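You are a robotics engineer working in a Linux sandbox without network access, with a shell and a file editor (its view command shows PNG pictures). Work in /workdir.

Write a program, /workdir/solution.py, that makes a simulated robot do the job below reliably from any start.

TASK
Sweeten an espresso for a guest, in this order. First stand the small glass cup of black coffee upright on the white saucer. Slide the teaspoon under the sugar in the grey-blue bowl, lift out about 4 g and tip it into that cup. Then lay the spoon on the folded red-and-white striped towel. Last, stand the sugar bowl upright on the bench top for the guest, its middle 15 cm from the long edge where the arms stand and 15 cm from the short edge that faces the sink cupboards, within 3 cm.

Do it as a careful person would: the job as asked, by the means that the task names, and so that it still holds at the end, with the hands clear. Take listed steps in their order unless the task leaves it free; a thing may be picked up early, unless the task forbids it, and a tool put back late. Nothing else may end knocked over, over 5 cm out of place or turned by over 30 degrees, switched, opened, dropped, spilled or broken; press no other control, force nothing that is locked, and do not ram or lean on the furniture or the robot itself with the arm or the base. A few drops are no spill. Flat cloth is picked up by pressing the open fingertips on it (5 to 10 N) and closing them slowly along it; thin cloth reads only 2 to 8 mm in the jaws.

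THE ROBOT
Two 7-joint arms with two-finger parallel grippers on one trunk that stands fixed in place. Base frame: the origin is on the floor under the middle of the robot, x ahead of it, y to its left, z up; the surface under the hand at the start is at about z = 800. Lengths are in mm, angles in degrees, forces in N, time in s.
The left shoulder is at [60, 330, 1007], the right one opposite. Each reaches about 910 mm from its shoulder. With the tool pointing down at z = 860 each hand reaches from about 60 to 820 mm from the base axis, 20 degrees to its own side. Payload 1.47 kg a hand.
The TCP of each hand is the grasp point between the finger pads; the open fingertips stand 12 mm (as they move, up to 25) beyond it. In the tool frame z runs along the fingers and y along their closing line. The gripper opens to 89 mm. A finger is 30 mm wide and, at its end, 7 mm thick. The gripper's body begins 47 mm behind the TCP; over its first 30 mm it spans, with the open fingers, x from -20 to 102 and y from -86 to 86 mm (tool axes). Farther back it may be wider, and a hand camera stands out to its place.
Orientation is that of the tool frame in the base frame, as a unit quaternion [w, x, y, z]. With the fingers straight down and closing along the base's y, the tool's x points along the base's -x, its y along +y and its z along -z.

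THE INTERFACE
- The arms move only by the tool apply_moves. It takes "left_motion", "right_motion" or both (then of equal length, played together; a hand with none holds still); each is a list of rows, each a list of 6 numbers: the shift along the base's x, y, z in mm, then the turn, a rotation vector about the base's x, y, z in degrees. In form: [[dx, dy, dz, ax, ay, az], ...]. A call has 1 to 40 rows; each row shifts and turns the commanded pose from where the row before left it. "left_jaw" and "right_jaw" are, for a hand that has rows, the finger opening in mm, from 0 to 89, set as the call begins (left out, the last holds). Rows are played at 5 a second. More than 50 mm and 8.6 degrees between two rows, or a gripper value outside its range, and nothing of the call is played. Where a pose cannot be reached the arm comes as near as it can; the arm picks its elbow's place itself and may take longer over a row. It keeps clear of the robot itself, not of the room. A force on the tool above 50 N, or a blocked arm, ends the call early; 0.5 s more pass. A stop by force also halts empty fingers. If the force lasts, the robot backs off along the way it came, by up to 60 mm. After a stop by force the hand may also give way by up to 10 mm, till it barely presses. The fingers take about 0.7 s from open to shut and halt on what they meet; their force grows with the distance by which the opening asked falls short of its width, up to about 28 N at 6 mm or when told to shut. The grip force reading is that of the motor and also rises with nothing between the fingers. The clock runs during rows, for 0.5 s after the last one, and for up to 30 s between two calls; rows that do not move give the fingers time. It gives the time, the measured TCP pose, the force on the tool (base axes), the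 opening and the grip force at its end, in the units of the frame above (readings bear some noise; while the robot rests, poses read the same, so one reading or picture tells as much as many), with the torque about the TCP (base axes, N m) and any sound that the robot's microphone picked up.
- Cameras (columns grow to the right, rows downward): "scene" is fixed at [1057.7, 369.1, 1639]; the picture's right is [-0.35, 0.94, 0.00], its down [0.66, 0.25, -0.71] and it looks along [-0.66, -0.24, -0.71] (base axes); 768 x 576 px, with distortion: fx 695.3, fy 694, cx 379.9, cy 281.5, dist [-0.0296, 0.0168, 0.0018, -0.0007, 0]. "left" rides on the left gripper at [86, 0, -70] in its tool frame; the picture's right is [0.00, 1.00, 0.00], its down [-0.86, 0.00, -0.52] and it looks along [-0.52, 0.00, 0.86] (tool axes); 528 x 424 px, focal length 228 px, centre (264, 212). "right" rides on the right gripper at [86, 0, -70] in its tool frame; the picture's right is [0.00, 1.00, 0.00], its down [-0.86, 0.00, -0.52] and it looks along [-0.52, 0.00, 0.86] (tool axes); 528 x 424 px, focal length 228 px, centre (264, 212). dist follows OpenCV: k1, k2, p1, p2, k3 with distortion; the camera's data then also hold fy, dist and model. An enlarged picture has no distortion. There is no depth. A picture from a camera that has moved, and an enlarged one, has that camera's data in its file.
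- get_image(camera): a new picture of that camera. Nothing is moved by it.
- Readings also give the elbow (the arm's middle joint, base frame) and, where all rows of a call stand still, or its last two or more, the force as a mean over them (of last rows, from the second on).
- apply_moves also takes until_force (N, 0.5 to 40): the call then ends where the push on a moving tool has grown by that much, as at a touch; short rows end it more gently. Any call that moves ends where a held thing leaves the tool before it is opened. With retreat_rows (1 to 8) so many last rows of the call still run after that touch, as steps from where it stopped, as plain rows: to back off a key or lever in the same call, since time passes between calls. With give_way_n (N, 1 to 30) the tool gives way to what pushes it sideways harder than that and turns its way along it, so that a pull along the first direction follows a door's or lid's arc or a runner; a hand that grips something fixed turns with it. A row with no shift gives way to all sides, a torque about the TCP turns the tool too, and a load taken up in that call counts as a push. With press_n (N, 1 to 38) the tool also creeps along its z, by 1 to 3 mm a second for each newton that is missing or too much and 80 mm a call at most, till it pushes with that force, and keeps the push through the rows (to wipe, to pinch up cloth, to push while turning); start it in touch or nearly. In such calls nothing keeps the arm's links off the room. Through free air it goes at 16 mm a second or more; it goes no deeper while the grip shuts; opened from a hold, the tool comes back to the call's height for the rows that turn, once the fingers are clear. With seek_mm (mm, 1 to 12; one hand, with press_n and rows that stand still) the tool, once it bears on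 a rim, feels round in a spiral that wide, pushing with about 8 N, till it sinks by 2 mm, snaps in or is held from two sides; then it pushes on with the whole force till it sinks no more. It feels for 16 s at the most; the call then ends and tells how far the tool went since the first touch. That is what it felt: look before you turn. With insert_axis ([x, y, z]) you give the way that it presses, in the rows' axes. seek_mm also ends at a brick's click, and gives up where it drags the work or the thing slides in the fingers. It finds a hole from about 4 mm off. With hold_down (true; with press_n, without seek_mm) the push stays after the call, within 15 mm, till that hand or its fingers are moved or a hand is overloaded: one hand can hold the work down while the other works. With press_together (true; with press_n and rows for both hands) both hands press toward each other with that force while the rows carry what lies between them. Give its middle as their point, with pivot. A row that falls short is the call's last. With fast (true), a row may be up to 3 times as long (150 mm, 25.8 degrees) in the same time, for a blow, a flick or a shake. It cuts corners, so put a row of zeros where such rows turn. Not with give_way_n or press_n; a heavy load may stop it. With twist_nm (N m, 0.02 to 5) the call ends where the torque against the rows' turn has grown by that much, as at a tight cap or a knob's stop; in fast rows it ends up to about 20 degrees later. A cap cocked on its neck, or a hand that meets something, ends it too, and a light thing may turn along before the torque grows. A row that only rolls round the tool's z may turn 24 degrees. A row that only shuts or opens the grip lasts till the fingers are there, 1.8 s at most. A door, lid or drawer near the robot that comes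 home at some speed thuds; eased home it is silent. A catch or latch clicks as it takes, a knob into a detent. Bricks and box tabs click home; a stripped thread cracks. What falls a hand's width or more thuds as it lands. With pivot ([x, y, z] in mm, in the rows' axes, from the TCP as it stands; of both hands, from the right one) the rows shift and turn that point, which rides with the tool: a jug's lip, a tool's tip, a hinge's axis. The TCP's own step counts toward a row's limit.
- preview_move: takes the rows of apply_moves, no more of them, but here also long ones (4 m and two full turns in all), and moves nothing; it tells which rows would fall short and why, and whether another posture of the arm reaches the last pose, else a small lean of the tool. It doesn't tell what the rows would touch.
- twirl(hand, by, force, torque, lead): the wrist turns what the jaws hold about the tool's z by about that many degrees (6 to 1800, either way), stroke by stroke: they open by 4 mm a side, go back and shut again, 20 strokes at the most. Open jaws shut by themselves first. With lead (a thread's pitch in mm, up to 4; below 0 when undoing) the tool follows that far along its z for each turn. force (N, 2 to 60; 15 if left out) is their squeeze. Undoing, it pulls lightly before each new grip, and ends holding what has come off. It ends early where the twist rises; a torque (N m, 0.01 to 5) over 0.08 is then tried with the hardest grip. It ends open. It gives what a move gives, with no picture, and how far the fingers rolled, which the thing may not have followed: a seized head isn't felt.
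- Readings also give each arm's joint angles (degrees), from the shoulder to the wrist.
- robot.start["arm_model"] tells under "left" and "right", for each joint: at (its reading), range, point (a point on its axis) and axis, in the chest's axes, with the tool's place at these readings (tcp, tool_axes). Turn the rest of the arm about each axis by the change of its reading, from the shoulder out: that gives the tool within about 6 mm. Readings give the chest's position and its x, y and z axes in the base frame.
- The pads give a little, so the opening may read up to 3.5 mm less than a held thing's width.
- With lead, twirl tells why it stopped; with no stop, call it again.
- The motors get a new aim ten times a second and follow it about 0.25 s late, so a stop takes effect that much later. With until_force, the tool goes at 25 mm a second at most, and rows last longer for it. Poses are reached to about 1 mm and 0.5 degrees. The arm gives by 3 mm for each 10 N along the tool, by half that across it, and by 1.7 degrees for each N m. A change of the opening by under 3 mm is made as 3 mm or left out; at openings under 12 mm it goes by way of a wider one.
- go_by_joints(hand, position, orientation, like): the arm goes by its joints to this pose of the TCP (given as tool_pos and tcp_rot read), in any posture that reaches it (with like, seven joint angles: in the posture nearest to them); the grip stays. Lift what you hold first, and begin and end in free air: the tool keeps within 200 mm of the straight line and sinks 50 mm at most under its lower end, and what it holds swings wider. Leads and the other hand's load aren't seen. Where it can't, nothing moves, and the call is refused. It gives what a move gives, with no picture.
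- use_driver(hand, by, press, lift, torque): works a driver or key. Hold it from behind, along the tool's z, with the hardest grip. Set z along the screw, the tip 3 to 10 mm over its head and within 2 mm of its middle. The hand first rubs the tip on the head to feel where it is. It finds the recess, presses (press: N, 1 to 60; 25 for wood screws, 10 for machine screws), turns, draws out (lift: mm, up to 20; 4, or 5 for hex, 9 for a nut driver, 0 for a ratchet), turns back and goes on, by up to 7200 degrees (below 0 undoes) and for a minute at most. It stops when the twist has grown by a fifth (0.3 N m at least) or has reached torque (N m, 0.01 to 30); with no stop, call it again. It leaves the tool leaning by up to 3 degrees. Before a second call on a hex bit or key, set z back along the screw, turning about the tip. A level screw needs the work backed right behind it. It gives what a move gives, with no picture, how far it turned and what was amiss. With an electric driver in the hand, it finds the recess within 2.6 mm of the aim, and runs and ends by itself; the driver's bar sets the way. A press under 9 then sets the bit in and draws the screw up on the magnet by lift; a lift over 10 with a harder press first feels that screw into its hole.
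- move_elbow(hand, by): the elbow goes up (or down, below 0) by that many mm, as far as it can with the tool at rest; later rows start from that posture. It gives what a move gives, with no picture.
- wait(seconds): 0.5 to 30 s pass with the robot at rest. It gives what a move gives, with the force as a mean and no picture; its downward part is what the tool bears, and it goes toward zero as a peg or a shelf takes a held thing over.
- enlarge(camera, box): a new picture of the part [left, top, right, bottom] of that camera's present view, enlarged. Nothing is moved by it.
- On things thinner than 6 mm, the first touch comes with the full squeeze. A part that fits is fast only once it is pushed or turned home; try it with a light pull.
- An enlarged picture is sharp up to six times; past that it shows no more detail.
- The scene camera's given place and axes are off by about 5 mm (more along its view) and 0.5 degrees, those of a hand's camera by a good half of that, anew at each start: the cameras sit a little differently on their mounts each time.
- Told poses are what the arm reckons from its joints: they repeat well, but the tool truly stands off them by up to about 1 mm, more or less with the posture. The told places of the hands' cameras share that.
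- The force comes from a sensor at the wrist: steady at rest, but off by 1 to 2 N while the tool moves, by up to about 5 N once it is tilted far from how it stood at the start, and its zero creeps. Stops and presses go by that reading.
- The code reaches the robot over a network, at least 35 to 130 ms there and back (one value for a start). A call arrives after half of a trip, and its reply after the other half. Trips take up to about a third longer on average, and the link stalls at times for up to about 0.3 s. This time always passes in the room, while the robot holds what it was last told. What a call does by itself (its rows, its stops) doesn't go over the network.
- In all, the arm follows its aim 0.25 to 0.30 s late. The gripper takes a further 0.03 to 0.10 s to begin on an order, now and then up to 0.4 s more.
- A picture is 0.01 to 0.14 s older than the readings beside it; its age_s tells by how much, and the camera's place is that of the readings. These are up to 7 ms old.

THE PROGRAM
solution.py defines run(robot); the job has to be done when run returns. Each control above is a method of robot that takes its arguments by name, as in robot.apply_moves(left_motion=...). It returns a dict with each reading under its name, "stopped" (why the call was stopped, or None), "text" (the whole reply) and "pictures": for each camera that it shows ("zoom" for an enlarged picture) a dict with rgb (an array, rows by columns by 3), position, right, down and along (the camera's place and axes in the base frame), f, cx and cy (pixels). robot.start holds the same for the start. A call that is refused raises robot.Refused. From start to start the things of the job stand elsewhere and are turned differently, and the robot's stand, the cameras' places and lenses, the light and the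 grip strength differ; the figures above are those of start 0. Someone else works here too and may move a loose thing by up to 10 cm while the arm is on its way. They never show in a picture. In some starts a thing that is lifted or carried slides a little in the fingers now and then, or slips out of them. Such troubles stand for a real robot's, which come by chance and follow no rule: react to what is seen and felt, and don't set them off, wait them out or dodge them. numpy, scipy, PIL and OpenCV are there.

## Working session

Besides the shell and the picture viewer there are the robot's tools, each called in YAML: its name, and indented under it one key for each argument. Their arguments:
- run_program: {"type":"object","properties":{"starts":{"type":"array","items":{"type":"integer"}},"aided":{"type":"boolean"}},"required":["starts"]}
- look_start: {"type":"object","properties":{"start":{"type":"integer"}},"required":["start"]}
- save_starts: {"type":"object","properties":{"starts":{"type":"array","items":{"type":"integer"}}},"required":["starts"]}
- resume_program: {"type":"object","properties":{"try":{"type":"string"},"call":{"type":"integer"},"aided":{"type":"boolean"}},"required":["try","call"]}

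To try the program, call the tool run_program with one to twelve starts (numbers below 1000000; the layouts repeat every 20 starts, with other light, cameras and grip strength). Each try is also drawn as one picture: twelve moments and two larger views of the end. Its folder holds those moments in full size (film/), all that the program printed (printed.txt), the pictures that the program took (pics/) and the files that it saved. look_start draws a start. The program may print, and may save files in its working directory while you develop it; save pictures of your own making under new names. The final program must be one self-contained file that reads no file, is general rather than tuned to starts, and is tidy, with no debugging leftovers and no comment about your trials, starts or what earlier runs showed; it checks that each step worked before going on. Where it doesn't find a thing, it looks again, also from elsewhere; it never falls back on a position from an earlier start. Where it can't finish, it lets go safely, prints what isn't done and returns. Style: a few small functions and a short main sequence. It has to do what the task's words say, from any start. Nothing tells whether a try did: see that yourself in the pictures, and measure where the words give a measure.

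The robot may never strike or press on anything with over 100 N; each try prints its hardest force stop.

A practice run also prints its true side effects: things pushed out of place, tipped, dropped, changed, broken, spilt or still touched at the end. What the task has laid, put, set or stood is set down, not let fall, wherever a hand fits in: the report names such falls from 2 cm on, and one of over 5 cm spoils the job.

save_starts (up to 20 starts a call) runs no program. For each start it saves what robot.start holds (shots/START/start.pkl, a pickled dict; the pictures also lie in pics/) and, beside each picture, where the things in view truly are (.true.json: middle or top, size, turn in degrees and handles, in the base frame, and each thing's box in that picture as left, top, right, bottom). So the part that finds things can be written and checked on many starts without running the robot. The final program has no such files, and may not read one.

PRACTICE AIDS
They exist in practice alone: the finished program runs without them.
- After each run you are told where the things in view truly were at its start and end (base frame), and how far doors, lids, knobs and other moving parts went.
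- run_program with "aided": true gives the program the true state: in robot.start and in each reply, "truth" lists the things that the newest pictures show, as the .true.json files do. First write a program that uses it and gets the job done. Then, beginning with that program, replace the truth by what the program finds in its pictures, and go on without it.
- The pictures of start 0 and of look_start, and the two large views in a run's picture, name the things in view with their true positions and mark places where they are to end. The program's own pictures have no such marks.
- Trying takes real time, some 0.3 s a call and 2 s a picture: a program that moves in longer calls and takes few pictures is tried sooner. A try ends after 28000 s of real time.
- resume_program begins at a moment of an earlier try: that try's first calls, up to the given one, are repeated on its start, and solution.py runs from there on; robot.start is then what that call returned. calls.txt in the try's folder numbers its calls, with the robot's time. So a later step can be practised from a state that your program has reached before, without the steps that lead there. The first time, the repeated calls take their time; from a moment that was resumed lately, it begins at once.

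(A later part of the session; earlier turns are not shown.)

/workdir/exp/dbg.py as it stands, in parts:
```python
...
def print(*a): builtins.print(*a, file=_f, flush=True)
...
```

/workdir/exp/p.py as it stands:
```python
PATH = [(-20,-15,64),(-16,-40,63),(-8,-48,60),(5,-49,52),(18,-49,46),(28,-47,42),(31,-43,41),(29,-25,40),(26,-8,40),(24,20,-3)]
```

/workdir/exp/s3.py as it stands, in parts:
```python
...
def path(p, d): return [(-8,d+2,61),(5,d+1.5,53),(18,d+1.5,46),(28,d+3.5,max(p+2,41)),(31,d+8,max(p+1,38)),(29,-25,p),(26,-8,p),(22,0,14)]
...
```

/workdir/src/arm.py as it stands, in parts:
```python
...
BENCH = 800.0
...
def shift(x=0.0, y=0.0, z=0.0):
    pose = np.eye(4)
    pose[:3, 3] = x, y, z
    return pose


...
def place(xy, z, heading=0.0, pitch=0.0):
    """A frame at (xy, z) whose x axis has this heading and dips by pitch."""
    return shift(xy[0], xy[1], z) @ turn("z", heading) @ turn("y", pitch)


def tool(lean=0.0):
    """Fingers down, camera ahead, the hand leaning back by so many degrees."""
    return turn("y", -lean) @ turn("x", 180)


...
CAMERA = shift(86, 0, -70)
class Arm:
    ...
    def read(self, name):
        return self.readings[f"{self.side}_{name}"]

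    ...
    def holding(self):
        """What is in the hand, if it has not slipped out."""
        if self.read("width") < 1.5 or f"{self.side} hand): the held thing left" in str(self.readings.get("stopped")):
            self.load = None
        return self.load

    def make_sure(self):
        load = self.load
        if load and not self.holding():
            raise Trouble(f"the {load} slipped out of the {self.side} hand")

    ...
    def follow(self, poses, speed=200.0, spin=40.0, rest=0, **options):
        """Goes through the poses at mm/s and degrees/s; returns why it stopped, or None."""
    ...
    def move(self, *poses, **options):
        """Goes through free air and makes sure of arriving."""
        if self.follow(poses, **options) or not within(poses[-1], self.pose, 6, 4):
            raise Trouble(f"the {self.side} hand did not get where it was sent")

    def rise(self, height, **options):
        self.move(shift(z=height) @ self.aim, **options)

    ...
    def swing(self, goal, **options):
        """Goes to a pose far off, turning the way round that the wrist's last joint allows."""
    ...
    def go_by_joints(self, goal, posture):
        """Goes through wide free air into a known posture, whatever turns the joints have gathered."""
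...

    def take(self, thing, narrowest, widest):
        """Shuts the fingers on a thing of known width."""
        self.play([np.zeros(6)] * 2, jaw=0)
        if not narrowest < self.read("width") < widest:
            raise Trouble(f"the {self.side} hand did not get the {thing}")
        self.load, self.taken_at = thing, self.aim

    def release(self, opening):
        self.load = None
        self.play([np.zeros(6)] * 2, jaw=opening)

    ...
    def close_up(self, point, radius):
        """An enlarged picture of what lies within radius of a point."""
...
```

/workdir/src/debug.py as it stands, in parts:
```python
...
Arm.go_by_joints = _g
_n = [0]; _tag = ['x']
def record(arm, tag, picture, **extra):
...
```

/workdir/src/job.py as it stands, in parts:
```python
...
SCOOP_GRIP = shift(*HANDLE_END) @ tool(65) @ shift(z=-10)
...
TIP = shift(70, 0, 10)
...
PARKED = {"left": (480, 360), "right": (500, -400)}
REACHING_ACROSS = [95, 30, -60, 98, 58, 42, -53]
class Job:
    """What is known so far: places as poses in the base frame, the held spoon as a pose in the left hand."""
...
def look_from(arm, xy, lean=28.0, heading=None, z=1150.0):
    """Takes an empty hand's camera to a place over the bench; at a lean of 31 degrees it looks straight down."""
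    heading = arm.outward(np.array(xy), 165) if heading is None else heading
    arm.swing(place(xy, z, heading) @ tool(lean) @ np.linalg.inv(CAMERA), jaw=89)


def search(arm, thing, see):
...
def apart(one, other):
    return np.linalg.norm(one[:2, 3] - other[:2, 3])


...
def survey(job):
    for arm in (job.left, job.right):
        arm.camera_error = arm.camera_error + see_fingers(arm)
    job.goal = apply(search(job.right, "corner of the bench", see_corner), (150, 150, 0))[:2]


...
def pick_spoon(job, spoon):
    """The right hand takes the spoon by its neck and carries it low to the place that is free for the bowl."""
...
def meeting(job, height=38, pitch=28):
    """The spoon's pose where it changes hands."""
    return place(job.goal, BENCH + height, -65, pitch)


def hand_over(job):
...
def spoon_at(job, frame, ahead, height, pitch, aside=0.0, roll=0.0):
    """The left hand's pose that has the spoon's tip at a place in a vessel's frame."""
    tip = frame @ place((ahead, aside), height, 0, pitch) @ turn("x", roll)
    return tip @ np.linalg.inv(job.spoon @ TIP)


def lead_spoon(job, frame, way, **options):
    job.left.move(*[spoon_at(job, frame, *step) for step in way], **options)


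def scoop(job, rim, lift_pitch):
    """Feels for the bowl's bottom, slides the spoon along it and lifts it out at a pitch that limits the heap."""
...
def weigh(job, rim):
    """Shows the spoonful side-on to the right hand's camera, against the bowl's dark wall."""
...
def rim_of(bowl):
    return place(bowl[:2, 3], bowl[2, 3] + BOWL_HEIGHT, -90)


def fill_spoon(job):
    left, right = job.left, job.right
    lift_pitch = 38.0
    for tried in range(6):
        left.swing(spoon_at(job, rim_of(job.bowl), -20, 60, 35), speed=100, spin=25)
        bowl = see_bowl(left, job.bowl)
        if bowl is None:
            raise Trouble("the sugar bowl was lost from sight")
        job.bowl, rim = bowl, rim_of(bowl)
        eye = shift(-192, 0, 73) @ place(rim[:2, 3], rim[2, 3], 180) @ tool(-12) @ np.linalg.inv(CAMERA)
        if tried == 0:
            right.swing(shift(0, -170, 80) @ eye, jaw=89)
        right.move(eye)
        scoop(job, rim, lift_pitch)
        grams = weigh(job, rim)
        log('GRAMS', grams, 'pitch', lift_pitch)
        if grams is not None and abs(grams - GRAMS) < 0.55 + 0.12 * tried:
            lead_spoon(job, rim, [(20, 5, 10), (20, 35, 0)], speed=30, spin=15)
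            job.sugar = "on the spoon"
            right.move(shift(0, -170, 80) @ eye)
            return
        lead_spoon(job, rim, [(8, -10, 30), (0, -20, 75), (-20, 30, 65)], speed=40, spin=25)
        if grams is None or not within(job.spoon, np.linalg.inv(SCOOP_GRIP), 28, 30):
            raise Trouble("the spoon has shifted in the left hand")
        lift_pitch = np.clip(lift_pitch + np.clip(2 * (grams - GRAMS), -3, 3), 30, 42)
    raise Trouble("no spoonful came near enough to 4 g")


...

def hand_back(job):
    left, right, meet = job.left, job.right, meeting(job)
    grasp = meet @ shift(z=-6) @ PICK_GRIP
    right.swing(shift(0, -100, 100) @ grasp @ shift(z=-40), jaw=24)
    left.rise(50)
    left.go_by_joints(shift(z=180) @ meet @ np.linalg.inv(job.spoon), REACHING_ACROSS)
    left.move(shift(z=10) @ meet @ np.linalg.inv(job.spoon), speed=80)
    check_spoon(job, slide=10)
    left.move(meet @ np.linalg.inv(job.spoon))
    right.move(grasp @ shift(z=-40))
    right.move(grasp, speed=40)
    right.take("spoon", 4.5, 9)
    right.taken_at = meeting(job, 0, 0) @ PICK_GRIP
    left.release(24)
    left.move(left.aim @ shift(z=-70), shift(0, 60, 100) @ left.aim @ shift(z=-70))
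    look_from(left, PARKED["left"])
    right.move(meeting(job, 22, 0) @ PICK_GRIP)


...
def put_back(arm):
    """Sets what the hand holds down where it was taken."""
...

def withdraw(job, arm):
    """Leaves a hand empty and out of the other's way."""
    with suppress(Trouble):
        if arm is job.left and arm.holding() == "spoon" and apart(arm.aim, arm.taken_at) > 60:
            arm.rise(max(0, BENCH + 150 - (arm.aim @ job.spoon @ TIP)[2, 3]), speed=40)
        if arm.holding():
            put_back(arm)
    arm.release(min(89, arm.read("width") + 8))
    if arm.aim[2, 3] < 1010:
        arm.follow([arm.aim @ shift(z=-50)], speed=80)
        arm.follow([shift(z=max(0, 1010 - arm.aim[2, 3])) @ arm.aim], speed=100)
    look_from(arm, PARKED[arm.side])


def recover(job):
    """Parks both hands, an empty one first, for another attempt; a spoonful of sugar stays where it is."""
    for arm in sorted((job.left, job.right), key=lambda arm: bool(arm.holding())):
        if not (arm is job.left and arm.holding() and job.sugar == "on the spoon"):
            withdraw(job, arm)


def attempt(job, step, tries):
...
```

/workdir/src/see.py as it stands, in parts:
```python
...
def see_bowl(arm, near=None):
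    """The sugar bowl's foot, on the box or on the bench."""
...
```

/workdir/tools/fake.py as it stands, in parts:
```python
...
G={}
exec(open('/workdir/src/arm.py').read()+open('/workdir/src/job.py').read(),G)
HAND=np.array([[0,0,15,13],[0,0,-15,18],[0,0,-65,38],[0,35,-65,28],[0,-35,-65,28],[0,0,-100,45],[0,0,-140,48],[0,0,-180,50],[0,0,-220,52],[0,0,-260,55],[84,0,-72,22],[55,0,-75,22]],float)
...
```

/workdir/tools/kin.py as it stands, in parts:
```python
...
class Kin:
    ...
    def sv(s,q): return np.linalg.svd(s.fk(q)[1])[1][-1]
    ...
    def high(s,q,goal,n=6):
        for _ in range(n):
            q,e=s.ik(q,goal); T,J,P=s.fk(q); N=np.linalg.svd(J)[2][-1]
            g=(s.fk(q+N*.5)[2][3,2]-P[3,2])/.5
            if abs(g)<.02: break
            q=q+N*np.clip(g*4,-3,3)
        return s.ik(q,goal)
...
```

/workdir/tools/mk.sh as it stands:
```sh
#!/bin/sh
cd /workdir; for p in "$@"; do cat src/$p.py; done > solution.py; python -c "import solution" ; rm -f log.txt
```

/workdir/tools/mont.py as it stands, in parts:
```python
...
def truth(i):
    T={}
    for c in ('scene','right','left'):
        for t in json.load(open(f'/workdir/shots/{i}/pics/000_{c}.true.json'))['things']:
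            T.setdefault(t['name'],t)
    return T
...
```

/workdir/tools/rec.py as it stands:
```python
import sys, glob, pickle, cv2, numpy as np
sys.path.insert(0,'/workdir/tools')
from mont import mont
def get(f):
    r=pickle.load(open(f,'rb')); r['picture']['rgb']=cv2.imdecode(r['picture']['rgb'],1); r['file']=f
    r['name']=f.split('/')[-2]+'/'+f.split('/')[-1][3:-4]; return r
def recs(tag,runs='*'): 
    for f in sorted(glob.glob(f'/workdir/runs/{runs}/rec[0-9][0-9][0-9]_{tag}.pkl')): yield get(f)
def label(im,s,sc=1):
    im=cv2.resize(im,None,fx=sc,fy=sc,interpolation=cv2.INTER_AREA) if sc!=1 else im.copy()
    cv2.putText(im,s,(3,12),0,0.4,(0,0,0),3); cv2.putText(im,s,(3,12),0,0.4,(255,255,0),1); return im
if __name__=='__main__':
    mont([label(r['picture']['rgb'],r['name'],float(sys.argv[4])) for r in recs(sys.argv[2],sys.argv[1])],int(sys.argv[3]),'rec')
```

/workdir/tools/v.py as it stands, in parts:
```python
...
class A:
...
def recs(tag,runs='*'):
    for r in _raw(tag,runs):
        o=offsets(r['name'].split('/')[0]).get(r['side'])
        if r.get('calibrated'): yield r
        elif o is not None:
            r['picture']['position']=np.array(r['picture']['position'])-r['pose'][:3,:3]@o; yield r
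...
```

View /workdir/runs/028_start47/film.png

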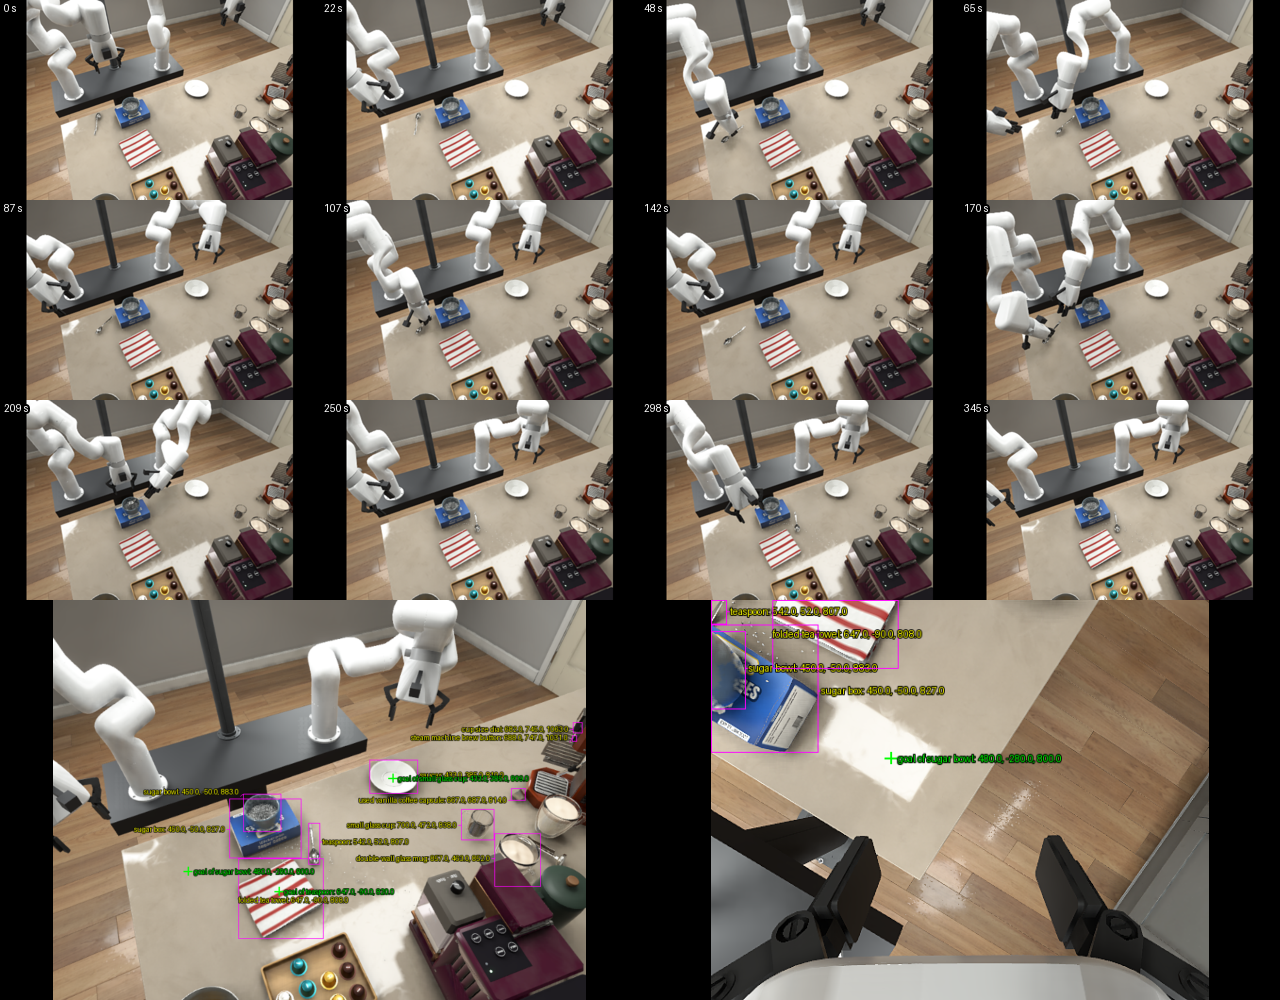

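```bash
cd /workdir; cat tools/kin.py; cat > exp/k1.py <<'EOF'
import sys; sys.path.insert(0,'/workdir/tools')
from kin import *
from mont import load, truth
log=lambda*a:0
exec(''.join(open(f'/workdir/src/{p}.py').read() for p in('arm','fit','see','job')))
for i in range(20):
    t=truth(i); print(i,*[(k[:6],[int(v) for v in t[k]['centre'][:2]],int(t[k]['yaw'])) for k in('sugar bowl','saucer','small glass cup','teaspoon','folded tea towel')])
K=Kin('left')
class J: spoon=np.linalg.inv(SCOOP_GRIP)
for b in [(400,0),(450,-50),(500,-100)]:
  for h in (-80,-90,-100,-110,-120):
    rim=place(b,912,h); out=[]; q=np.array([88,-26,-57,125,3,54,-63.])
    for w in [(-20,60,35),(-12,-45,63),(29,-25,38),(22,-4,12,-10,-15),(20,35,0)]:
        q,e=K.high(q,spoon_at(J,rim,*w),40); out.append(f'{np.round(q).astype(int).tolist()} {K.sv(q):.0f}')
    print(b,h,out[1],out[3],out[4])
EOF
python exp/k1.py
```

```text
import sys, pickle, numpy as np
sys.path.insert(0,'/workdir/src')
from arm import *
np.set_printoptions(precision=1,suppress=True,linewidth=200)
S=pickle.load(open('/workdir/shots/0/start.pkl','rb')); AM=S['arm_model']
CH=shift(0,0,1007)
class Kin:
    def __init__(s,side):
        m=AM[side]; s.side=side
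        s.at=np.array(m['at']); s.rng=np.array(m['range'],float)
        s.p=np.array(m['point'],float); s.a=np.array(m['axis'],float); s.a/=np.linalg.norm(s.a,axis=1)[:,None]
        s.T=shift(*m['tcp']); s.T[:3,:3]=np.array(m['tool_axes']).T
    def fk(s,q):
        M=CH.copy(); P=[];A=[]
        for k in range(7):
            P.append(apply(M,s.p[k])); A.append(M[:3,:3]@s.a[k])
            R=np.eye(4); R[:3,:3]=Rotation.from_rotvec(s.a[k]*(q[k]-s.at[k]),degrees=True).as_matrix(); R[:3,3]=s.p[k]-R[:3,:3]@s.p[k]; M=M@R
        T=M@s.T; P=np.array(P);A=np.array(A)
        return T,np.r_[np.cross(A,T[:3,3]-P).T,A.T*250],P
    def sv(s,q): return np.linalg.svd(s.fk(q)[1])[1][-1]
    def ik(s,q,goal,n=30):
        q=np.array(q,float)
        for _ in range(n):
            T,J,_=s.fk(q); e=difference(T,goal); e[3:]=np.radians(e[3:])*250
            if np.linalg.norm(e)<.05: break
            q=np.clip(q+np.degrees(J.T@np.linalg.solve(J@J.T+25*np.eye(6),e*min(1,15/np.linalg.norm(e)))),s.rng[:,0],s.rng[:,1])
        return q,np.linalg.norm(e)
    def high(s,q,goal,n=6):
        for _ in range(n):
            q,e=s.ik(q,goal); T,J,P=s.fk(q); N=np.linalg.svd(J)[2][-1]
            g=(s.fk(q+N*.5)[2][3,2]-P[3,2])/.5
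            if abs(g)<.02: break
            q=q+N*np.clip(g*4,-3,3)
        return s.ik(q,goal)
if __name__=='__main__':
    print(list(AM['left'].keys()))
    K=Kin('left'); print(K.rng.T, K.fk(K.at)[0][:3,3], S['left_tool_pos'])
    for tag,q in [('BAD',[15,-3,16,152,18,-4,-14]),('BAD',[15,-1,7,149,3,-3,-3]),('BAD?',[-92,16,117,153,22,2,-49]),('ok',[1,14,-8,130,-1,1,4]),('ok',[2,11,-9,130,-2,5,5]),('ok',[38,-5,-18,167,6,-18,-5]),('ok',[17,-18,4,166,16,-2,-12]),('ok',[49,-1,-10,116,6,68,-42]),('ok',[14,37,-1,99,-4,9,6]),('ok',[15,35,42,108,14,15,-56]),('ok',[17,-24,-14,139,0,34,-11]),('ok',[-39,-16,19,149,43,66,-133])]:
        print(tag,q,round(K.sv(q),1),K.fk(q)[0][:3,3])
0 ('sugar ', [400, -50], -90) ('saucer', [457, 331], 73) ('small ', [565, 483], 179) ('teaspo', [334, -188], -165) ('folded', [604, -31], -61)
1 ('sugar ', [450, -100], -90) ('saucer', [492, 102], -170) ('small ', [655, 415], 42) ('teaspo', [419, -369], 37) ('folded', [653, -144], 61)
2 ('sugar ', [500, -100], -90) ('saucer', [475, 120], 160) ('small ', [771, 165], 20) ('teaspo', [591, -328], -25) ('folded', [720, -138], 177)
3 ('sugar ', [500, -100], -90) ('saucer', [519, 310], 59) ('small ', [757, 428], 67) ('teaspo', [577, -353], 29) ('folded', [718, -115], 29)
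4 ('sugar ', [450, -100], -90) ('saucer', [408, 219], -77) ('small ', [615, 347], 23) ('teaspo', [435, -428], 114) ('folded', [673, 42], 29)
5 ('sugar ', [450, -50], -90) ('saucer', [526, 150], 82) ('small ', [638, 426], -84) ('teaspo', [442, -181], -164) ('folded', [660, -259], 24)
6 ('sugar ', [450, -50], -90) ('saucer', [504, 395], -171) ('small ', [674, 202], -161) ('teaspo', [445, -350], -55) ('folded', [665, -143], 9)
7 ('sugar ', [450, -50], -90) ('saucer', [433, 385], 20) ('small ', [700, 472], -160) ('teaspo', [412, -246], 156) ('folded', [647, -90], 5)
8 ('sugar ', [450, -50], -90) ('saucer', [455, 337], 49) ('small ', [676, 284], 164) ('teaspo', [584, -365], 42) ('folded', [646, -136], 149)
9 ('sugar ', [400, -50], -90) ('saucer', [384, 318], -17) ('small ', [717, 223], -173) ('teaspo', [407, -302], 172) ('folded', [619, -71], -84)
10 ('sugar ', [400, 0], -90) ('saucer', [360, 441], 174) ('small ', [660, 314], 130) ('teaspo', [396, -306], -3) ('folded', [602, -39], -108)
11 ('sugar ', [500, -100], -90) ('saucer', [537, 363], 168) ('small ', [776, 287], -167) ('teaspo', [404, -266], 92) ('folded', [690, -117], -110)
12 ('sugar ', [450, 0], -90) ('saucer', [438, 326], -101) ('small ', [658, 445], -1) ('teaspo', [563, -222], 120) ('folded', [645, 2], -134)
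13 ('sugar ', [450, -50], -90) ('saucer', [458, 378], -147) ('small ', [723, 235], 155) ('teaspo', [483, -184], 173) ('folded', [642, -27], 170)
14 ('sugar ', [400, 0], -90) ('saucer', [358, 201], 4) ('small ', [624, 308], 68) ('teaspo', [348, -300], -94) ('folded', [600, -51], -93)
15 ('sugar ', [500, -50], -90) ('saucer', [458, 176], 28) ('small ', [706, 405], -76) ('teaspo', [436, -234], 111) ('folded', [676, -100], 92)
16 ('sugar ', [500, -100], -90) ('saucer', [508, 304], -21) ('small ', [686, 419], -139) ('teaspo', [525, -318], 104) ('folded', [709, -118], -137)
17 ('sugar ', [400, -100], -90) ('saucer', [432, 170], 143) ('small ', [667, 167], -2) ('teaspo', [336, -412], -1) ('folded', [610, -170], 8)
18 ('sugar ', [450, -100], -90) ('saucer', [392, 178], -98) ('small ', [624, 312], 66) ('teaspo', [525, -306], 75) ('folded', [676, -310], 178)
19 ('sugar ', [450, -50], -90) ('saucer', [443, 208], 138) ('small ', [602, 416], -116) ('teaspo', [581, -218], -42) ('folded', [675, -8], 26)
(400, 0) -80 [29, -12, 8, 128, 3, 63, -45] 119 [23, -20, -10, 155, 69, 52, -105] 106 [15, -20, -7, 159, 84, 58, -133] 106
(400, 0) -90 [32, -10, 4, 125, 3, 63, -55] 118 [26, -10, -17, 146, 62, 62, -110] 114 [21, -10, -17, 149, 74, 66, -135] 110
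(400, 0) -100 [45, -8, -9, 123, 1, 64, -65] 115 [35, -1, -28, 135, 56, 72, -114] 105 [33, 1, -31, 137, 68, 77, -137] 102
(400, 0) -110 [64, -6, -29, 120, -1, 64, -74] 101 [39, 10, -34, 123, 54, 83, -119] 102 [27, 11, -25, 125, 63, 87, -139] 112
(400, 0) -120 [145, 6, -113, 117, 8, 65, -91] 50 [166, -18, -154, 113, 40, 82, -114] 113 [172, -19, -166, 113, 52, 88, -136] 120
(450, -50) -80 [47, 1, -8, 113, 2, 64, -42] 108 [44, -8, -24, 144, 74, 48, -105] 98 [39, -9, -23, 147, 91, 51, -134] 101
(450, -50) -90 [59, 4, -22, 111, 3, 65, -55] 100 [51, 1, -36, 134, 67, 61, -108] 97 [49, 1, -38, 138, 81, 65, -134] 95
(450, -50) -100 [75, 7, -40, 108, 7, 66, -68] 85 [44, 11, -33, 123, 63, 74, -112] 103 [33, 11, -25, 126, 74, 77, -134] 112
(450, -50) -110 [178, -11, -139, 105, -6, 67, -69] 84 [175, -19, -161, 112, 48, 75, -109] 112 [176, -19, -166, 114, 61, 78, -131] 117
(450, -50) -120 [175, -15, -135, 101, -9, 68, -77] 80 [175, -28, -159, 98, 40, 82, -109] 101 [176, -29, -163, 100, 52, 85, -129] 106
(500, -100) -80 [60, 16, -24, 96, 8, 68, -46] 89 [48, 5, -24, 131, 79, 50, -103] 102 [46, 4, -25, 135, 96, 52, -133] 103
(500, -100) -90 [175, -25, -127, 93, -20, 71, -38] 76 [169, -13, -147, 122, 63, 53, -102] 100 [173, -12, -155, 125, 80, 57, -130] 107
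(500, -100) -100 [175, -29, -125, 89, -23, 73, -48] 74 [176, -21, -156, 110, 53, 63, -102] 105 [175, -20, -158, 114, 68, 65, -127] 110
(500, -100) -110 [175, -34, -122, 84, -27, 76, -56] 73 [175, -31, -154, 97, 43, 71, -101] 97 [175, -30, -158, 100, 57, 73, -124] 103
(500, -100) -120 [175, -40, -118, 79, -33, 81, -64] 70 [175, -42, -149, 81, 32, 81, -98] 81 [175, -42, -154, 84, 46, 81, -120] 87
```

```bash
cd /workdir; cp src/job.py exp/job_v2.py; python - <<'EOF'
s=open('src/arm.py').read()
s=s.replace('''    def take(self, thing''','''    def raise_elbow(self):
        self.readings.update(self.robot.move_elbow(hand=self.side, by=200))
        self.make_sure()

    def take(self, thing''')
open('src/arm.py','w').write(s)
s=open('src/job.py').read()
s=s.replace('''-20, 60, 35), speed=100, spin=25)
        bowl =''','''-20, 60, 35), speed=100, spin=25)
        left.raise_elbow()
        bowl =''')
s=s.replace('''        lead_spoon(job, rim, [(8, -10, 30), (0, -20, 75), (-20, 30, 65)], speed=40, spin=25)
''','''        tip_back(job)
''')
s=s.replace('''def fill_spoon(job):''','''def tip_back(job):
    lead_spoon(job, rim_of(job.bowl), [(8, -10, 30), (0, -20, 75), (-20, 30, 65)], speed=40, spin=25)
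    job.sugar = "in the bowl"


def fill_spoon(job):''')
s=s.replace('''def hand_back(job):''','''def bring_back(job):
    """The left hand brings the empty spoon to just over the place where it changes hands."""
    arm, home = job.left, meeting(job, 48) @ np.linalg.inv(job.spoon)
    if apart(arm.aim, home) > 60:
        arm.follow([shift(z=max(0, BENCH + 200 - (arm.aim @ job.spoon @ TIP)[2, 3])) @ arm.aim], speed=80)
        arm.go_by_joints(shift(z=170) @ home, REACHING_ACROSS)
    arm.move(home, speed=80)


def hand_back(job):''')
s=s.replace('''    left.rise(50)
    left.go_by_joints(shift(z=180) @ meet @ np.linalg.inv(job.spoon), REACHING_ACROSS)
    left.move(shift(z=10) @ meet @ np.linalg.inv(job.spoon), speed=80)
''','''    bring_back(job)
''')
a=s.index('def withdraw'); b=s.index('def recover')
s=s[:a]+'''def withdraw(job, arm):
    """Leaves a hand empty and out of the other's way."""
    if arm is job.left and arm.holding() == "spoon":
        with suppress(Trouble):
            if job.sugar == "on the spoon":
                lead_spoon(job, rim_of(job.bowl), [(20, 50, 0), (20, 5, 10)], speed=60, spin=15)
                tip_back(job)
            bring_back(job)
    if arm.holding():
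        put_back(arm)
    else:
        arm.release(min(89, arm.read("width") + 12))
    if arm.aim[2, 3] < 1010:
        arm.follow([arm.aim @ shift(z=-50)], speed=80)
        arm.follow([shift(z=max(0, 1010 - arm.aim[2, 3])) @ arm.aim], speed=100)
    look_from(arm, PARKED[arm.side])
    arm.raise_elbow()


'''+s[b:]
open('src/job.py','w').write(s)
s=open('src/debug.py').read()
s=s.replace("_n = [0];","""_re = Arm.raise_elbow
def _r(a):
    _re(a); log('   ELBOW', a.readings['t'], a.side[0], np.round(a.read('joint angles')).astype(int), 'ez', round(a.read('elbow')[2]), a.readings['stopped'])
Arm.raise_elbow = _r
_n = [0];""")
open('src/debug.py','w').write(s)
EOF
cat > src/benchpour.py <<'EOF'

_k = [0]
def calib(job):
    L, R = job.left, job.right
    job.bowl = search(R, "sugar bowl", see_bowl)
    pick_spoon(job, search(R, "spoon", see_spoon)); hand_over(job)
    rng = np.random.default_rng(int(L.readings['t'] * 10)); first = True
    while _k[0] < 4:
        k = _k[0]
        L.swing(spoon_at(job, rim_of(job.bowl), -20, 60, 35), speed=100, spin=25); L.raise_elbow()
        job.bowl = see_bowl(L, job.bowl); rim = rim_of(job.bowl)
        eye = shift(-192, 0, 73) @ place(rim[:2, 3], rim[2, 3], 180) @ tool(-12) @ np.linalg.inv(CAMERA)
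        if first: R.swing(shift(0, -170, 80) @ eye, jaw=89)
        first = False
        R.move(eye)
        p = rng.uniform(36, 42) if k == 0 else rng.uniform(33, 41)
        scoop(job, rim, p); g = weigh(job, rim); print('pitch %.1f' % p, 'area', g and round((g - 2.6) / .0125), 'rec', _n[0])
        lead_spoon(job, rim, [(20, 5, 10), (20, 35, 0)], speed=30, spin=15)
        o = np.array([(630, 225), (630, 115), (470, 225), (470, 115)][k], float)
        to = lambda x, y, z, p: spoon_at(job, place(o + (x, y), BENCH, -90), 0, z, p)
        _k[0] += 1
        L.move(to(-45, 0, 150, 0), speed=80, spin=15); L.move(to(-45, 10, 70, 25), to(-45, 10, 26, 36), speed=80, spin=20)
        L.move(to(45, 10, 26, 48), to(45, -10, 26, 50), to(-45, -10, 26, 62), to(0, -10, 26, 80), speed=60, spin=15)
        L.rise(130)
        L.swing(place(o + (0, 135), 1120, -90) @ tool(22) @ np.linalg.inv(CAMERA))
        _tag[:] = ['count', o]
        L.close_up(np.r_[o, BENCH], 68)
        L.swing(to(0, 0, 190, 20))

def run(robot):
    job = Job(robot); survey(job); attempt(job, calib, 3)
EOF
tools/mk.sh arm fit see debug job benchpour
```

```text
(no output)
```

run_program:
  starts: [7,27]
  aided: true

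```text
start 7: the program ran to its end; ended at 344 s after 160 calls; force stops 0; side effects: spilled 15 ml or g; teaspoon is still touched; something was spilt; picture: runs/029_start7/film.png
truly, at the start (base frame, mm): small glass cup middle [700.0, 472.0, 838.0], turned -160.0 degrees; saucer middle [433.0, 385.0, 810.0], turned 20.0 degrees; teaspoon middle [412.0, -246.0, 807.0], turned 156.0 degrees; sugar bowl middle [450.0, -50.0, 883.0], turned -90.0 degrees; folded tea towel middle [647.0, -90.0, 808.0], turned 5.0 degrees; coffee bench front top [470.0, 520.0, 800.0], turned -90.0 degrees; sugar box middle [450.0, -50.0, 827.0], turned -90.0 degrees
truly, at the end (base frame, mm): small glass cup middle [700.0, 472.0, 838.0], turned -160.0 degrees; saucer middle [433.0, 385.0, 810.0], turned 20.0 degrees; teaspoon middle [471.0, 184.0, 1012.0], turned -90.0 degrees; sugar bowl middle [450.0, -50.0, 883.0], turned -90.0 degrees; folded tea towel middle [647.0, -90.0, 808.0], turned 5.0 degrees; coffee bench front top [470.0, 520.0, 800.0], turned -90.0 degrees; sugar box middle [450.0, -50.0, 827.0], turned -90.0 degrees; milk spout middle [882.0, 232.0, 979.0], turned to 0.0 degrees (shut 0.0, open 75.0); froth dial middle [892.0, 186.0, 1029.0], turned to 60.0 degrees (shut -60.0, open 60.0); milk container lid middle [901.0, 179.0, 951.0], turned -98.0 degrees
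truly, parts that move: milk spout turns from 0 (shut) to 75 (open) degrees: 0 at the start, 0 to 0 on the way, 0 at the end; frother button slides from 0 (shut) to 2 (open) mm: -0 at the start, -0 to -0 on the way, -0 at the end; froth dial turns from -60 (shut) to 60 (open) degrees: 60 at the start, 60 to 60 on the way, 60 at the end; latte machine capsule lid turns from 0 (shut) to 85 (open) degrees: -0 at the start, -0 to -0 on the way, -0 at the end; latte button slides from 0 (shut) to 2 (open) mm: -0 at the start, -0 to -0 on the way, -0 at the end; cup size dial turns from -50 (shut) to 50 (open) degrees: -50 at the start, -50 to -50 on the way, -50 at the end; steam machine brew button slides from 0 (shut) to 2 (open) mm: -0 at the start, -0 to -0 on the way, -0 at the end; steam wand turns from 0 (shut) to 72 (open) degrees: 0 at the start, 0 to 0 on the way, 0 at the end
pitch 37.5 area 176 rec 18
pitch 35.0 area 128 rec 22
The left hand did not get where it was sent.
pitch 37.3 area 124 rec 33
pitch 36.0 area 81 rec 37

start 27: the program crashed; ended at 254 s after 165 calls; force stops 0; side effects: none; picture: runs/029_start27/film.png
truly, at the start (base frame, mm): small glass cup middle [700.0, 472.0, 838.0], turned -160.0 degrees; saucer middle [433.0, 385.0, 810.0], turned 20.0 degrees; teaspoon middle [412.0, -246.0, 807.0], turned 156.0 degrees; sugar bowl middle [450.0, -50.0, 883.0], turned -90.0 degrees; folded tea towel middle [647.0, -90.0, 808.0], turned 5.0 degrees; coffee bench front top [470.0, 520.0, 800.0], turned -90.0 degrees; sugar box middle [450.0, -50.0, 827.0], turned -90.0 degrees; cup size dial middle [682.0, 745.0, 1063.0], turned to -50.0 degrees (shut -50.0, open 50.0); steam machine brew button middle [688.0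, 747.0, 1031.0], slid to -0.0 (shut 0.0, open 2.0); folding cup shelf middle [651.0, 828.0, 945.0], turned to 92.0 degrees (shut 0.0, open 92.0); used vanilla coffee capsule middle [667.0, 687.0, 814.0], turned -86.0 degrees; steam wand middle [721.0, 757.0, 940.0], turned to 0.0 degrees (shut 0.0, open 72.0); steam machine capsule lid middle [727.0, 807.0, 1105.0], turned to -0.0 degrees (shut 0.0, open 100.0)
truly, at the end (base frame, mm): small glass cup middle [700.0, 472.0, 838.0], turned -160.0 degrees; saucer middle [433.0, 385.0, 810.0], turned 20.0 degrees; teaspoon middle [442.0, -166.0, 838.0], turned -71.0 degrees; sugar bowl middle [450.0, -50.0, 883.0], turned -90.0 degrees; folded tea towel middle [647.0, -90.0, 808.0], turned 5.0 degrees; coffee bench front top [470.0, 520.0, 800.0], turned -90.0 degrees; cup size dial middle [682.0, 745.0, 1063.0], turned to -50.0 degrees (shut -50.0, open 50.0); steam machine brew button middle [688.0, 747.0, 1031.0], slid to -0.0 (shut 0.0, open 2.0); sugar box middle [450.0, -50.0, 827.0], turned -90.0 degrees; used vanilla coffee capsule middle [667.0, 687.0, 814.0], turned -86.0 degrees; double-wall glass mug middle [857.0, 463.0, 852.0], turned -6.0 degrees
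truly, parts that move: cup size dial turns from -50 (shut) to 50 (open) degrees: -50 at the start, -50 to -50 on the way, -50 at the end; steam machine brew button slides from 0 (shut) to 2 (open) mm: -0 at the start, -0 to -0 on the way, -0 at the end; folding cup shelf turns from 0 (shut) to 92 (open) degrees: 92 at the start, 92 to 92 on the way, 92 at the end; steam wand turns from 0 (shut) to 72 (open) degrees: 0 at the start, 0 to 0 on the way, 0 at the end; steam machine capsule lid turns from 0 (shut) to 100 (open) degrees: -0 at the start, -0 to -0 on the way, -0 at the end
The spoon slipped out of the left hand.
The spoon was lost from sight.
The spoon was lost from sight.
Traceback (most recent call last):
  File "solution.py", line 1040, in run
    job = Job(robot); survey(job); attempt(job, calib, 3)
                                   ~~~~~~~^^^^^^^^^^^^^^^
  File "solution.py", line 986, in attempt
    raise Trouble("every attempt failed")
<run_path>.Trouble: every attempt failed
```

```bash
cd /workdir; for s in 7 27; do echo == $s; grep -v "fit\|   rec" runs/029_start$s/log.txt | grep -B5 -A1 "TROUBLE" | cut -c1-170 | head -24; done; grep ELBOW -B1 runs/029_start7/log.txt | head -8; grep "heap area" runs/029_start7/log.txt;  cat > exp/h3.py <<'EOF'
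exec(open('/workdir/tools/v.py').read())
a=[label(r['picture']['rgb'],r['name']) for r in recs('countZ',sys.argv[1])]; b=[label(r['picture']['rgb'],r['name']) for r in recs('heapZ',sys.argv[1])][1::2]
h=np.vstack([np.hstack([cv2.resize(i,(400,321)) for i in x[:4]]) for x in (a,b)])
cv2.imwrite('/workdir/view/a.png',h[...,::-1])
EOF
python exp/h3.py 029_start7
```

```text
== 7
   151.2 l [451.  64. 944.] h -90 F [-0.2, 1.6, -0.4] w 8.8 [ 134    0 -123  138   79   63 -132] ez 1300 
   154.9 l [586. 247. 946.] h -90 F [0.5, 1.6, -0.2] w 8.8 [ 131  -29 -138  107   46   71 -123] ez 1243 
   157.5 l [586. 234. 900.] h -91 F [0.4, 0.7, -0.3] w 8.8 [ 146  -20 -142  112   19   53 -100] ez 1269 
   163.1 l [631. 132. 956.] h -91 F [0.3, -0.6, -0.2] w 8.8 [ 175  -42 -132   71  -43   91  -49] ez 1201 
   164.7 l [ 630.  132. 1055.] h -91 F [0.0, 0.0, 0.1] w 8.8 [176 -58 -93  48 -76 121 -48] ez 1161 
TROUBLE the left hand did not get where it was sent
   165.8 r [356. -48. 934.] h -180 F [0.1, -0.2, 0.3] w 88.7 [ 162   32 -119  140   26   50 -154] ez 1269 
== 27
   59.0 r [ 482. -293.  861.] h -65 F [-0.1, -0.1, 0.0] w 24.0 [ 48  19 -58 122  41  72  32] ez 1274 
   60.6 r [ 490. -410.  997.] h -65 F [0.0, 0.2, 0.1] w 24.0 [ 36  17 -65 101  31  96  30] ez 1280 
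SEE held_spoon [ 2.2  1.  -0. ] [ 0.  -1.7 -3. ] 0.24 [-0.8 -0.8  0.3]
   62.7 l [ 455. -235.  942.] h -65 F [0.3, -1.5, 0.0] w 9.2 [ 96  35 -49 100  64  31 -54] ez 1229 
   64.1 l [ 452. -165.  965.] h -71 F [0.3, -1.5, -0.2] w 0.0 [100  22 -55 111  58  33 -62] ez 1267 stopped in row 4 (left hand): the held thing left the tool; the comman
TROUBLE the spoon slipped out of the left hand
   65.3 l [ 453. -165.  965.] h -71 F [0.1, -1.5, 0.1] w 12.0 [100  22 -55 111  58  33 -62] ez 1267 
--
   152.3 r [ 440. -168.  953.] h -76 F [-0.5, 0.0, -0.1] w 21.6 [-18 -17  27 139  43  57  58] ez 1301 
SEE spoon [ 441.3 -155.   800. ] -75 err [-0.7 11. ]
   156.7 r [ 440. -167.  867.] h -77 F [-0.4, -0.1, -0.3] w 21.6 [-17  -6  30 144  47  42  52] ez 1303 
SEE spoon None
   159.8 r [ 440. -167.  953.] h -77 F [-0.3, 0.0, 0.0] w 21.6 [-17 -17  27 139  42  57  60] ez 1301 
TROUBLE the spoon was lost from sight
   160.8 l [ 450.  391. 1048.] h -46 F [-0.2, -1.2, -0.8] w 88.8 [ -1 -28 -17 135  20  60 -72] ez 1289 
--
SEE spoon [ 441.3 -158.4  800. ] -77 err [-0.7  7.6]
   240.4 r [ 440. -157.  952.] h -80 F [-0.5, -0.3, 0.0] w 21.6 [-30 -19  39 138  47  59  60] ez 1297 
   241.8 r [ 442. -159.  956.] h -77 F [-0.4, 0.0, -0.2] w 21.6 [-38 -18  58 128  17  63  88] ez 1295 
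SEE spoon [ 439.6 -157.6  800. ] -72 err [-2.4  8.4]
   243.0 r [ 441. -159.  956.] h -77 F [-0.4, -0.1, -0.3] w 21.6 [-38 -18  58 128  17  63  87] ez 1295 
TROUBLE the spoon was lost from sight
   244.0 l [ 450.  391. 1048.] h -46 F [-0.3, -1.2, -0.9] w 88.8 [ -1 -28 -17 135  20  60 -72] ez 1290 
   74.1 l [ 452.   81. 1045.] h -90 F [0.1, 0.8, -0.3] w 8.8 [ 87 -26 -57 124   3  55 -62] ez 1283 
   ELBOW 75.3 l [ 70 -18 -44 124  16  57 -71] ez 1298 None
--
   128.5 l [ 448.   83. 1045.] h -90 F [0.0, 0.5, -0.7] w 8.8 [ 120   38 -118  120   61   87 -103] ez 1255 
   ELBOW 130.0 l [ 160   16 -144  122   40   67  -89] ez 1301 None
--
   172.9 r [ 464. -422. 1048.] h 33 F [-0.1, 0.4, 1.0] w 88.7 [ 119   30 -150  133   44   67  -81] ez 1284 
   ELBOW 174.0 r [ 129   28 -158  134   40   64  -78] ez 1289 None
   heap area 167.4375 89.88195037841797 254.4269775390625
   heap area 175.6875 89.14578628540039 251.4752459716797
   heap area 115.625 86.59213638305664 245.27032043457032
   heap area 128.3125 100.86726760864258 254.25203125
   heap area 140.1875 94.07816314697266 254.52085876464844
   heap area 123.5625 89.25340270996094 245.3269860839844
   heap area 82.125 82.66670989990234 241.07039367675782
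   heap area 80.8125 85.21221160888672 236.7588607788086Traceback (most recent call last):
  File "/workdir/exp/h3.py", line 3, in <module>
    h=np.vstack([np.hstack([cv2.resize(i,(400,321)) for i in x[:4]]) for x in (a,b)])
    return _nx.concatenate(arrs, 0, dtype=dtype, casting=casting)
           ~~~~~~~~~~~~~~~^^^^^^^^^^^^^^^^^^^^^^^^^^^^^^^^^^^^^^^
ValueError: all the input array dimensions except for the concatenation axis must match exactly, but along dimension 1, the array at index 0 has size 1200 and the array at index 1 has size 1600
```

View /workdir/view/a.png

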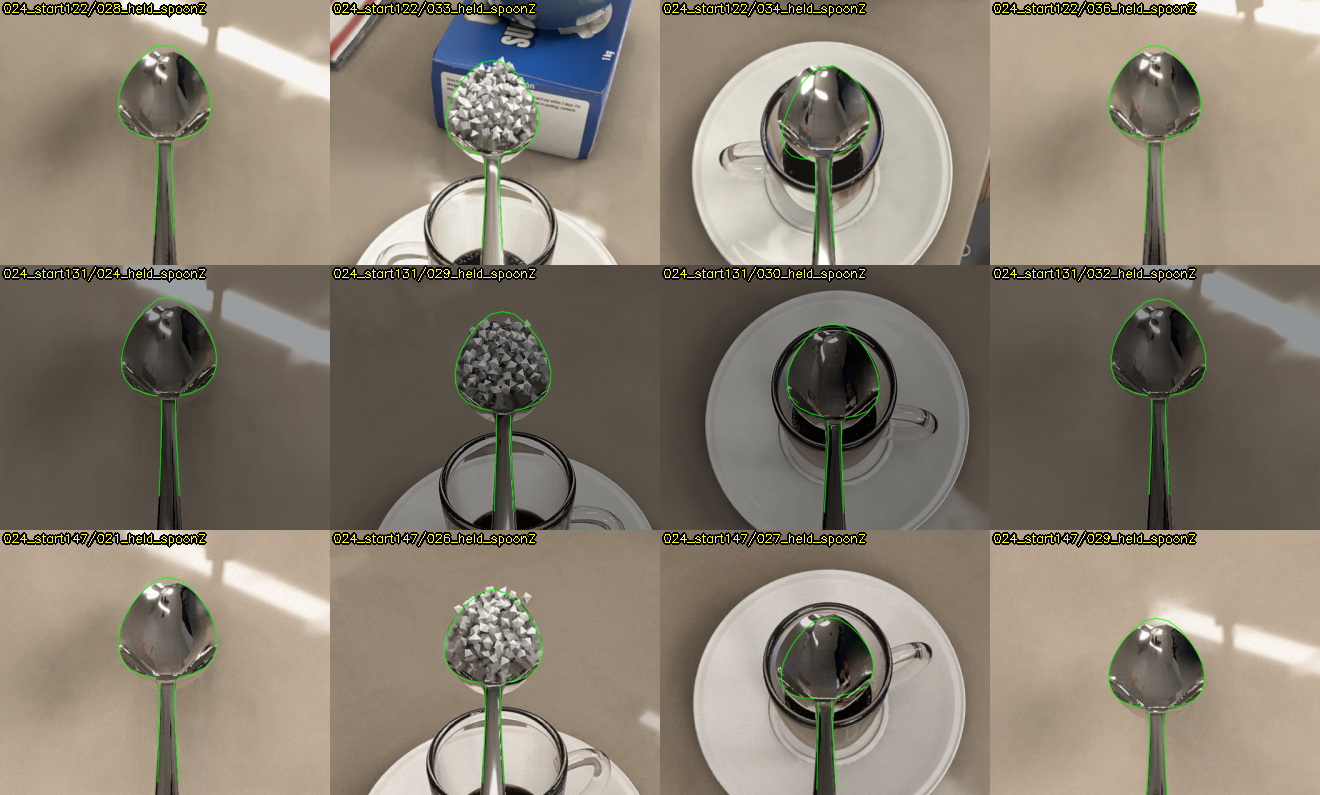

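View /workdir/runs/029_start27/film.png

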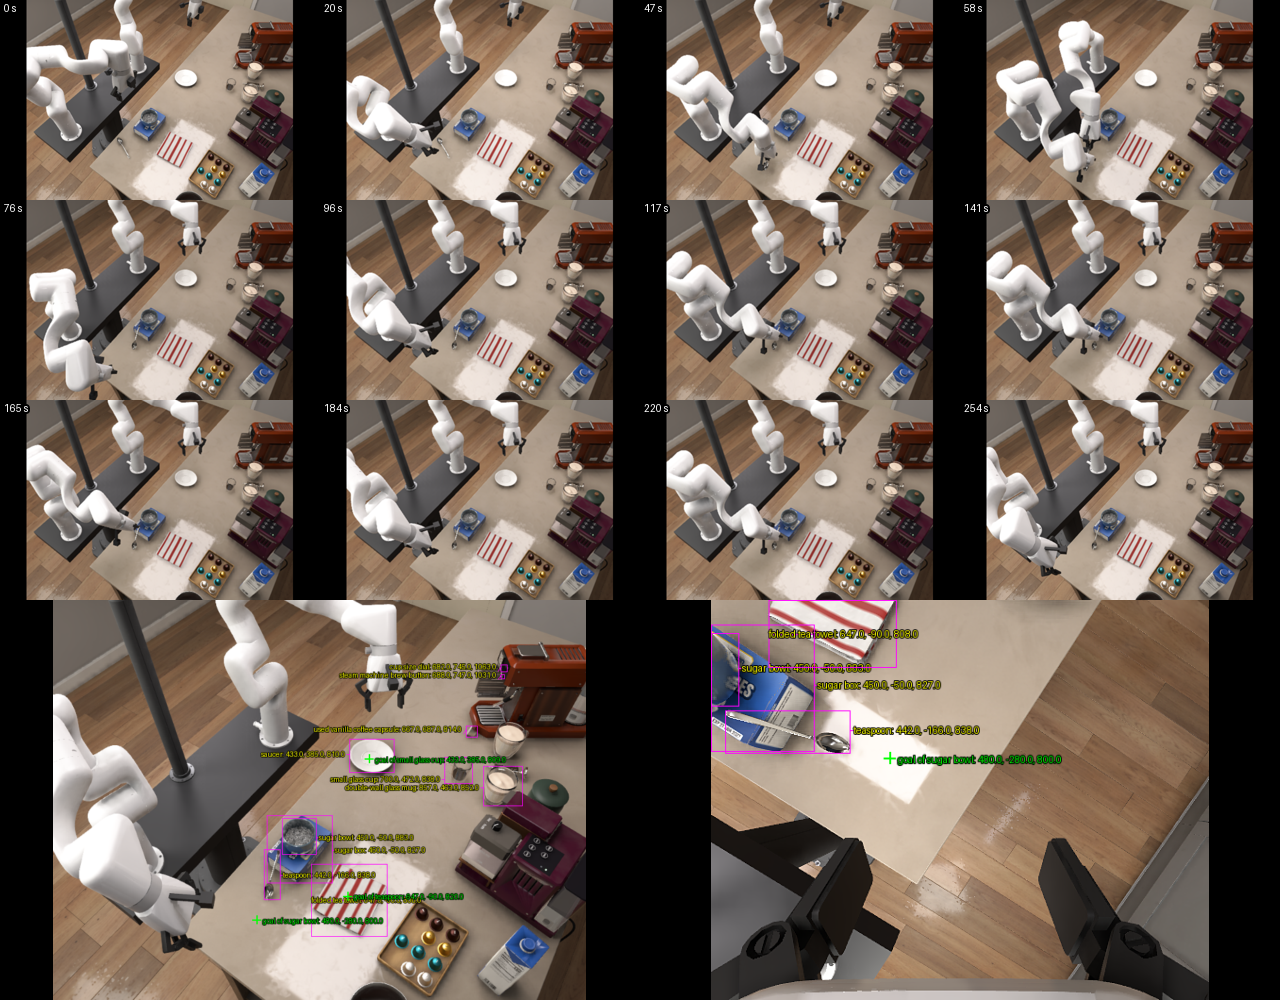

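```bash
cd /workdir; cat > exp/h3.py <<'EOF'
exec(open('/workdir/tools/v.py').read())
a=[r['picture']['rgb'] for r in recs('countZ',sys.argv[1])]; b=[label(r['picture']['rgb'],r['name']) for r in recs('heapZ',sys.argv[1])][1::2]
def count(im):
    g=im[...,2].astype(np.float32); bg=cv2.medianBlur(im[...,2],61).astype(np.float32)
    m=np.uint8((g/bg>1.13)|(g/bg<0.8)); m=cv2.morphologyEx(m,cv2.MORPH_CLOSE,np.ones((3,3)))
    n,l,st,c=cv2.connectedComponentsWithStats(m); A=st[1:,4]; A=A[(A>12)&(A<3000)]; one=np.median(A)
    return len(A),one,np.maximum(np.round(A/one),1).sum()
for i in a: print(count(i))
a+=[a[0]*0]*4
h=np.vstack([np.hstack([cv2.resize(i,(480,385)) for i in a[:3]]),cv2.resize(np.hstack(b[:4]),(1440,289))])
cv2.imwrite('/workdir/view/a.png',h[...,::-1])
EOF
python exp/h3.py 029_start7
```

```text
(42, np.float64(73.5), np.float64(115.0))
(33, np.float64(68.0), np.float64(89.0))
(24, np.float64(72.0), np.float64(112.0))
```

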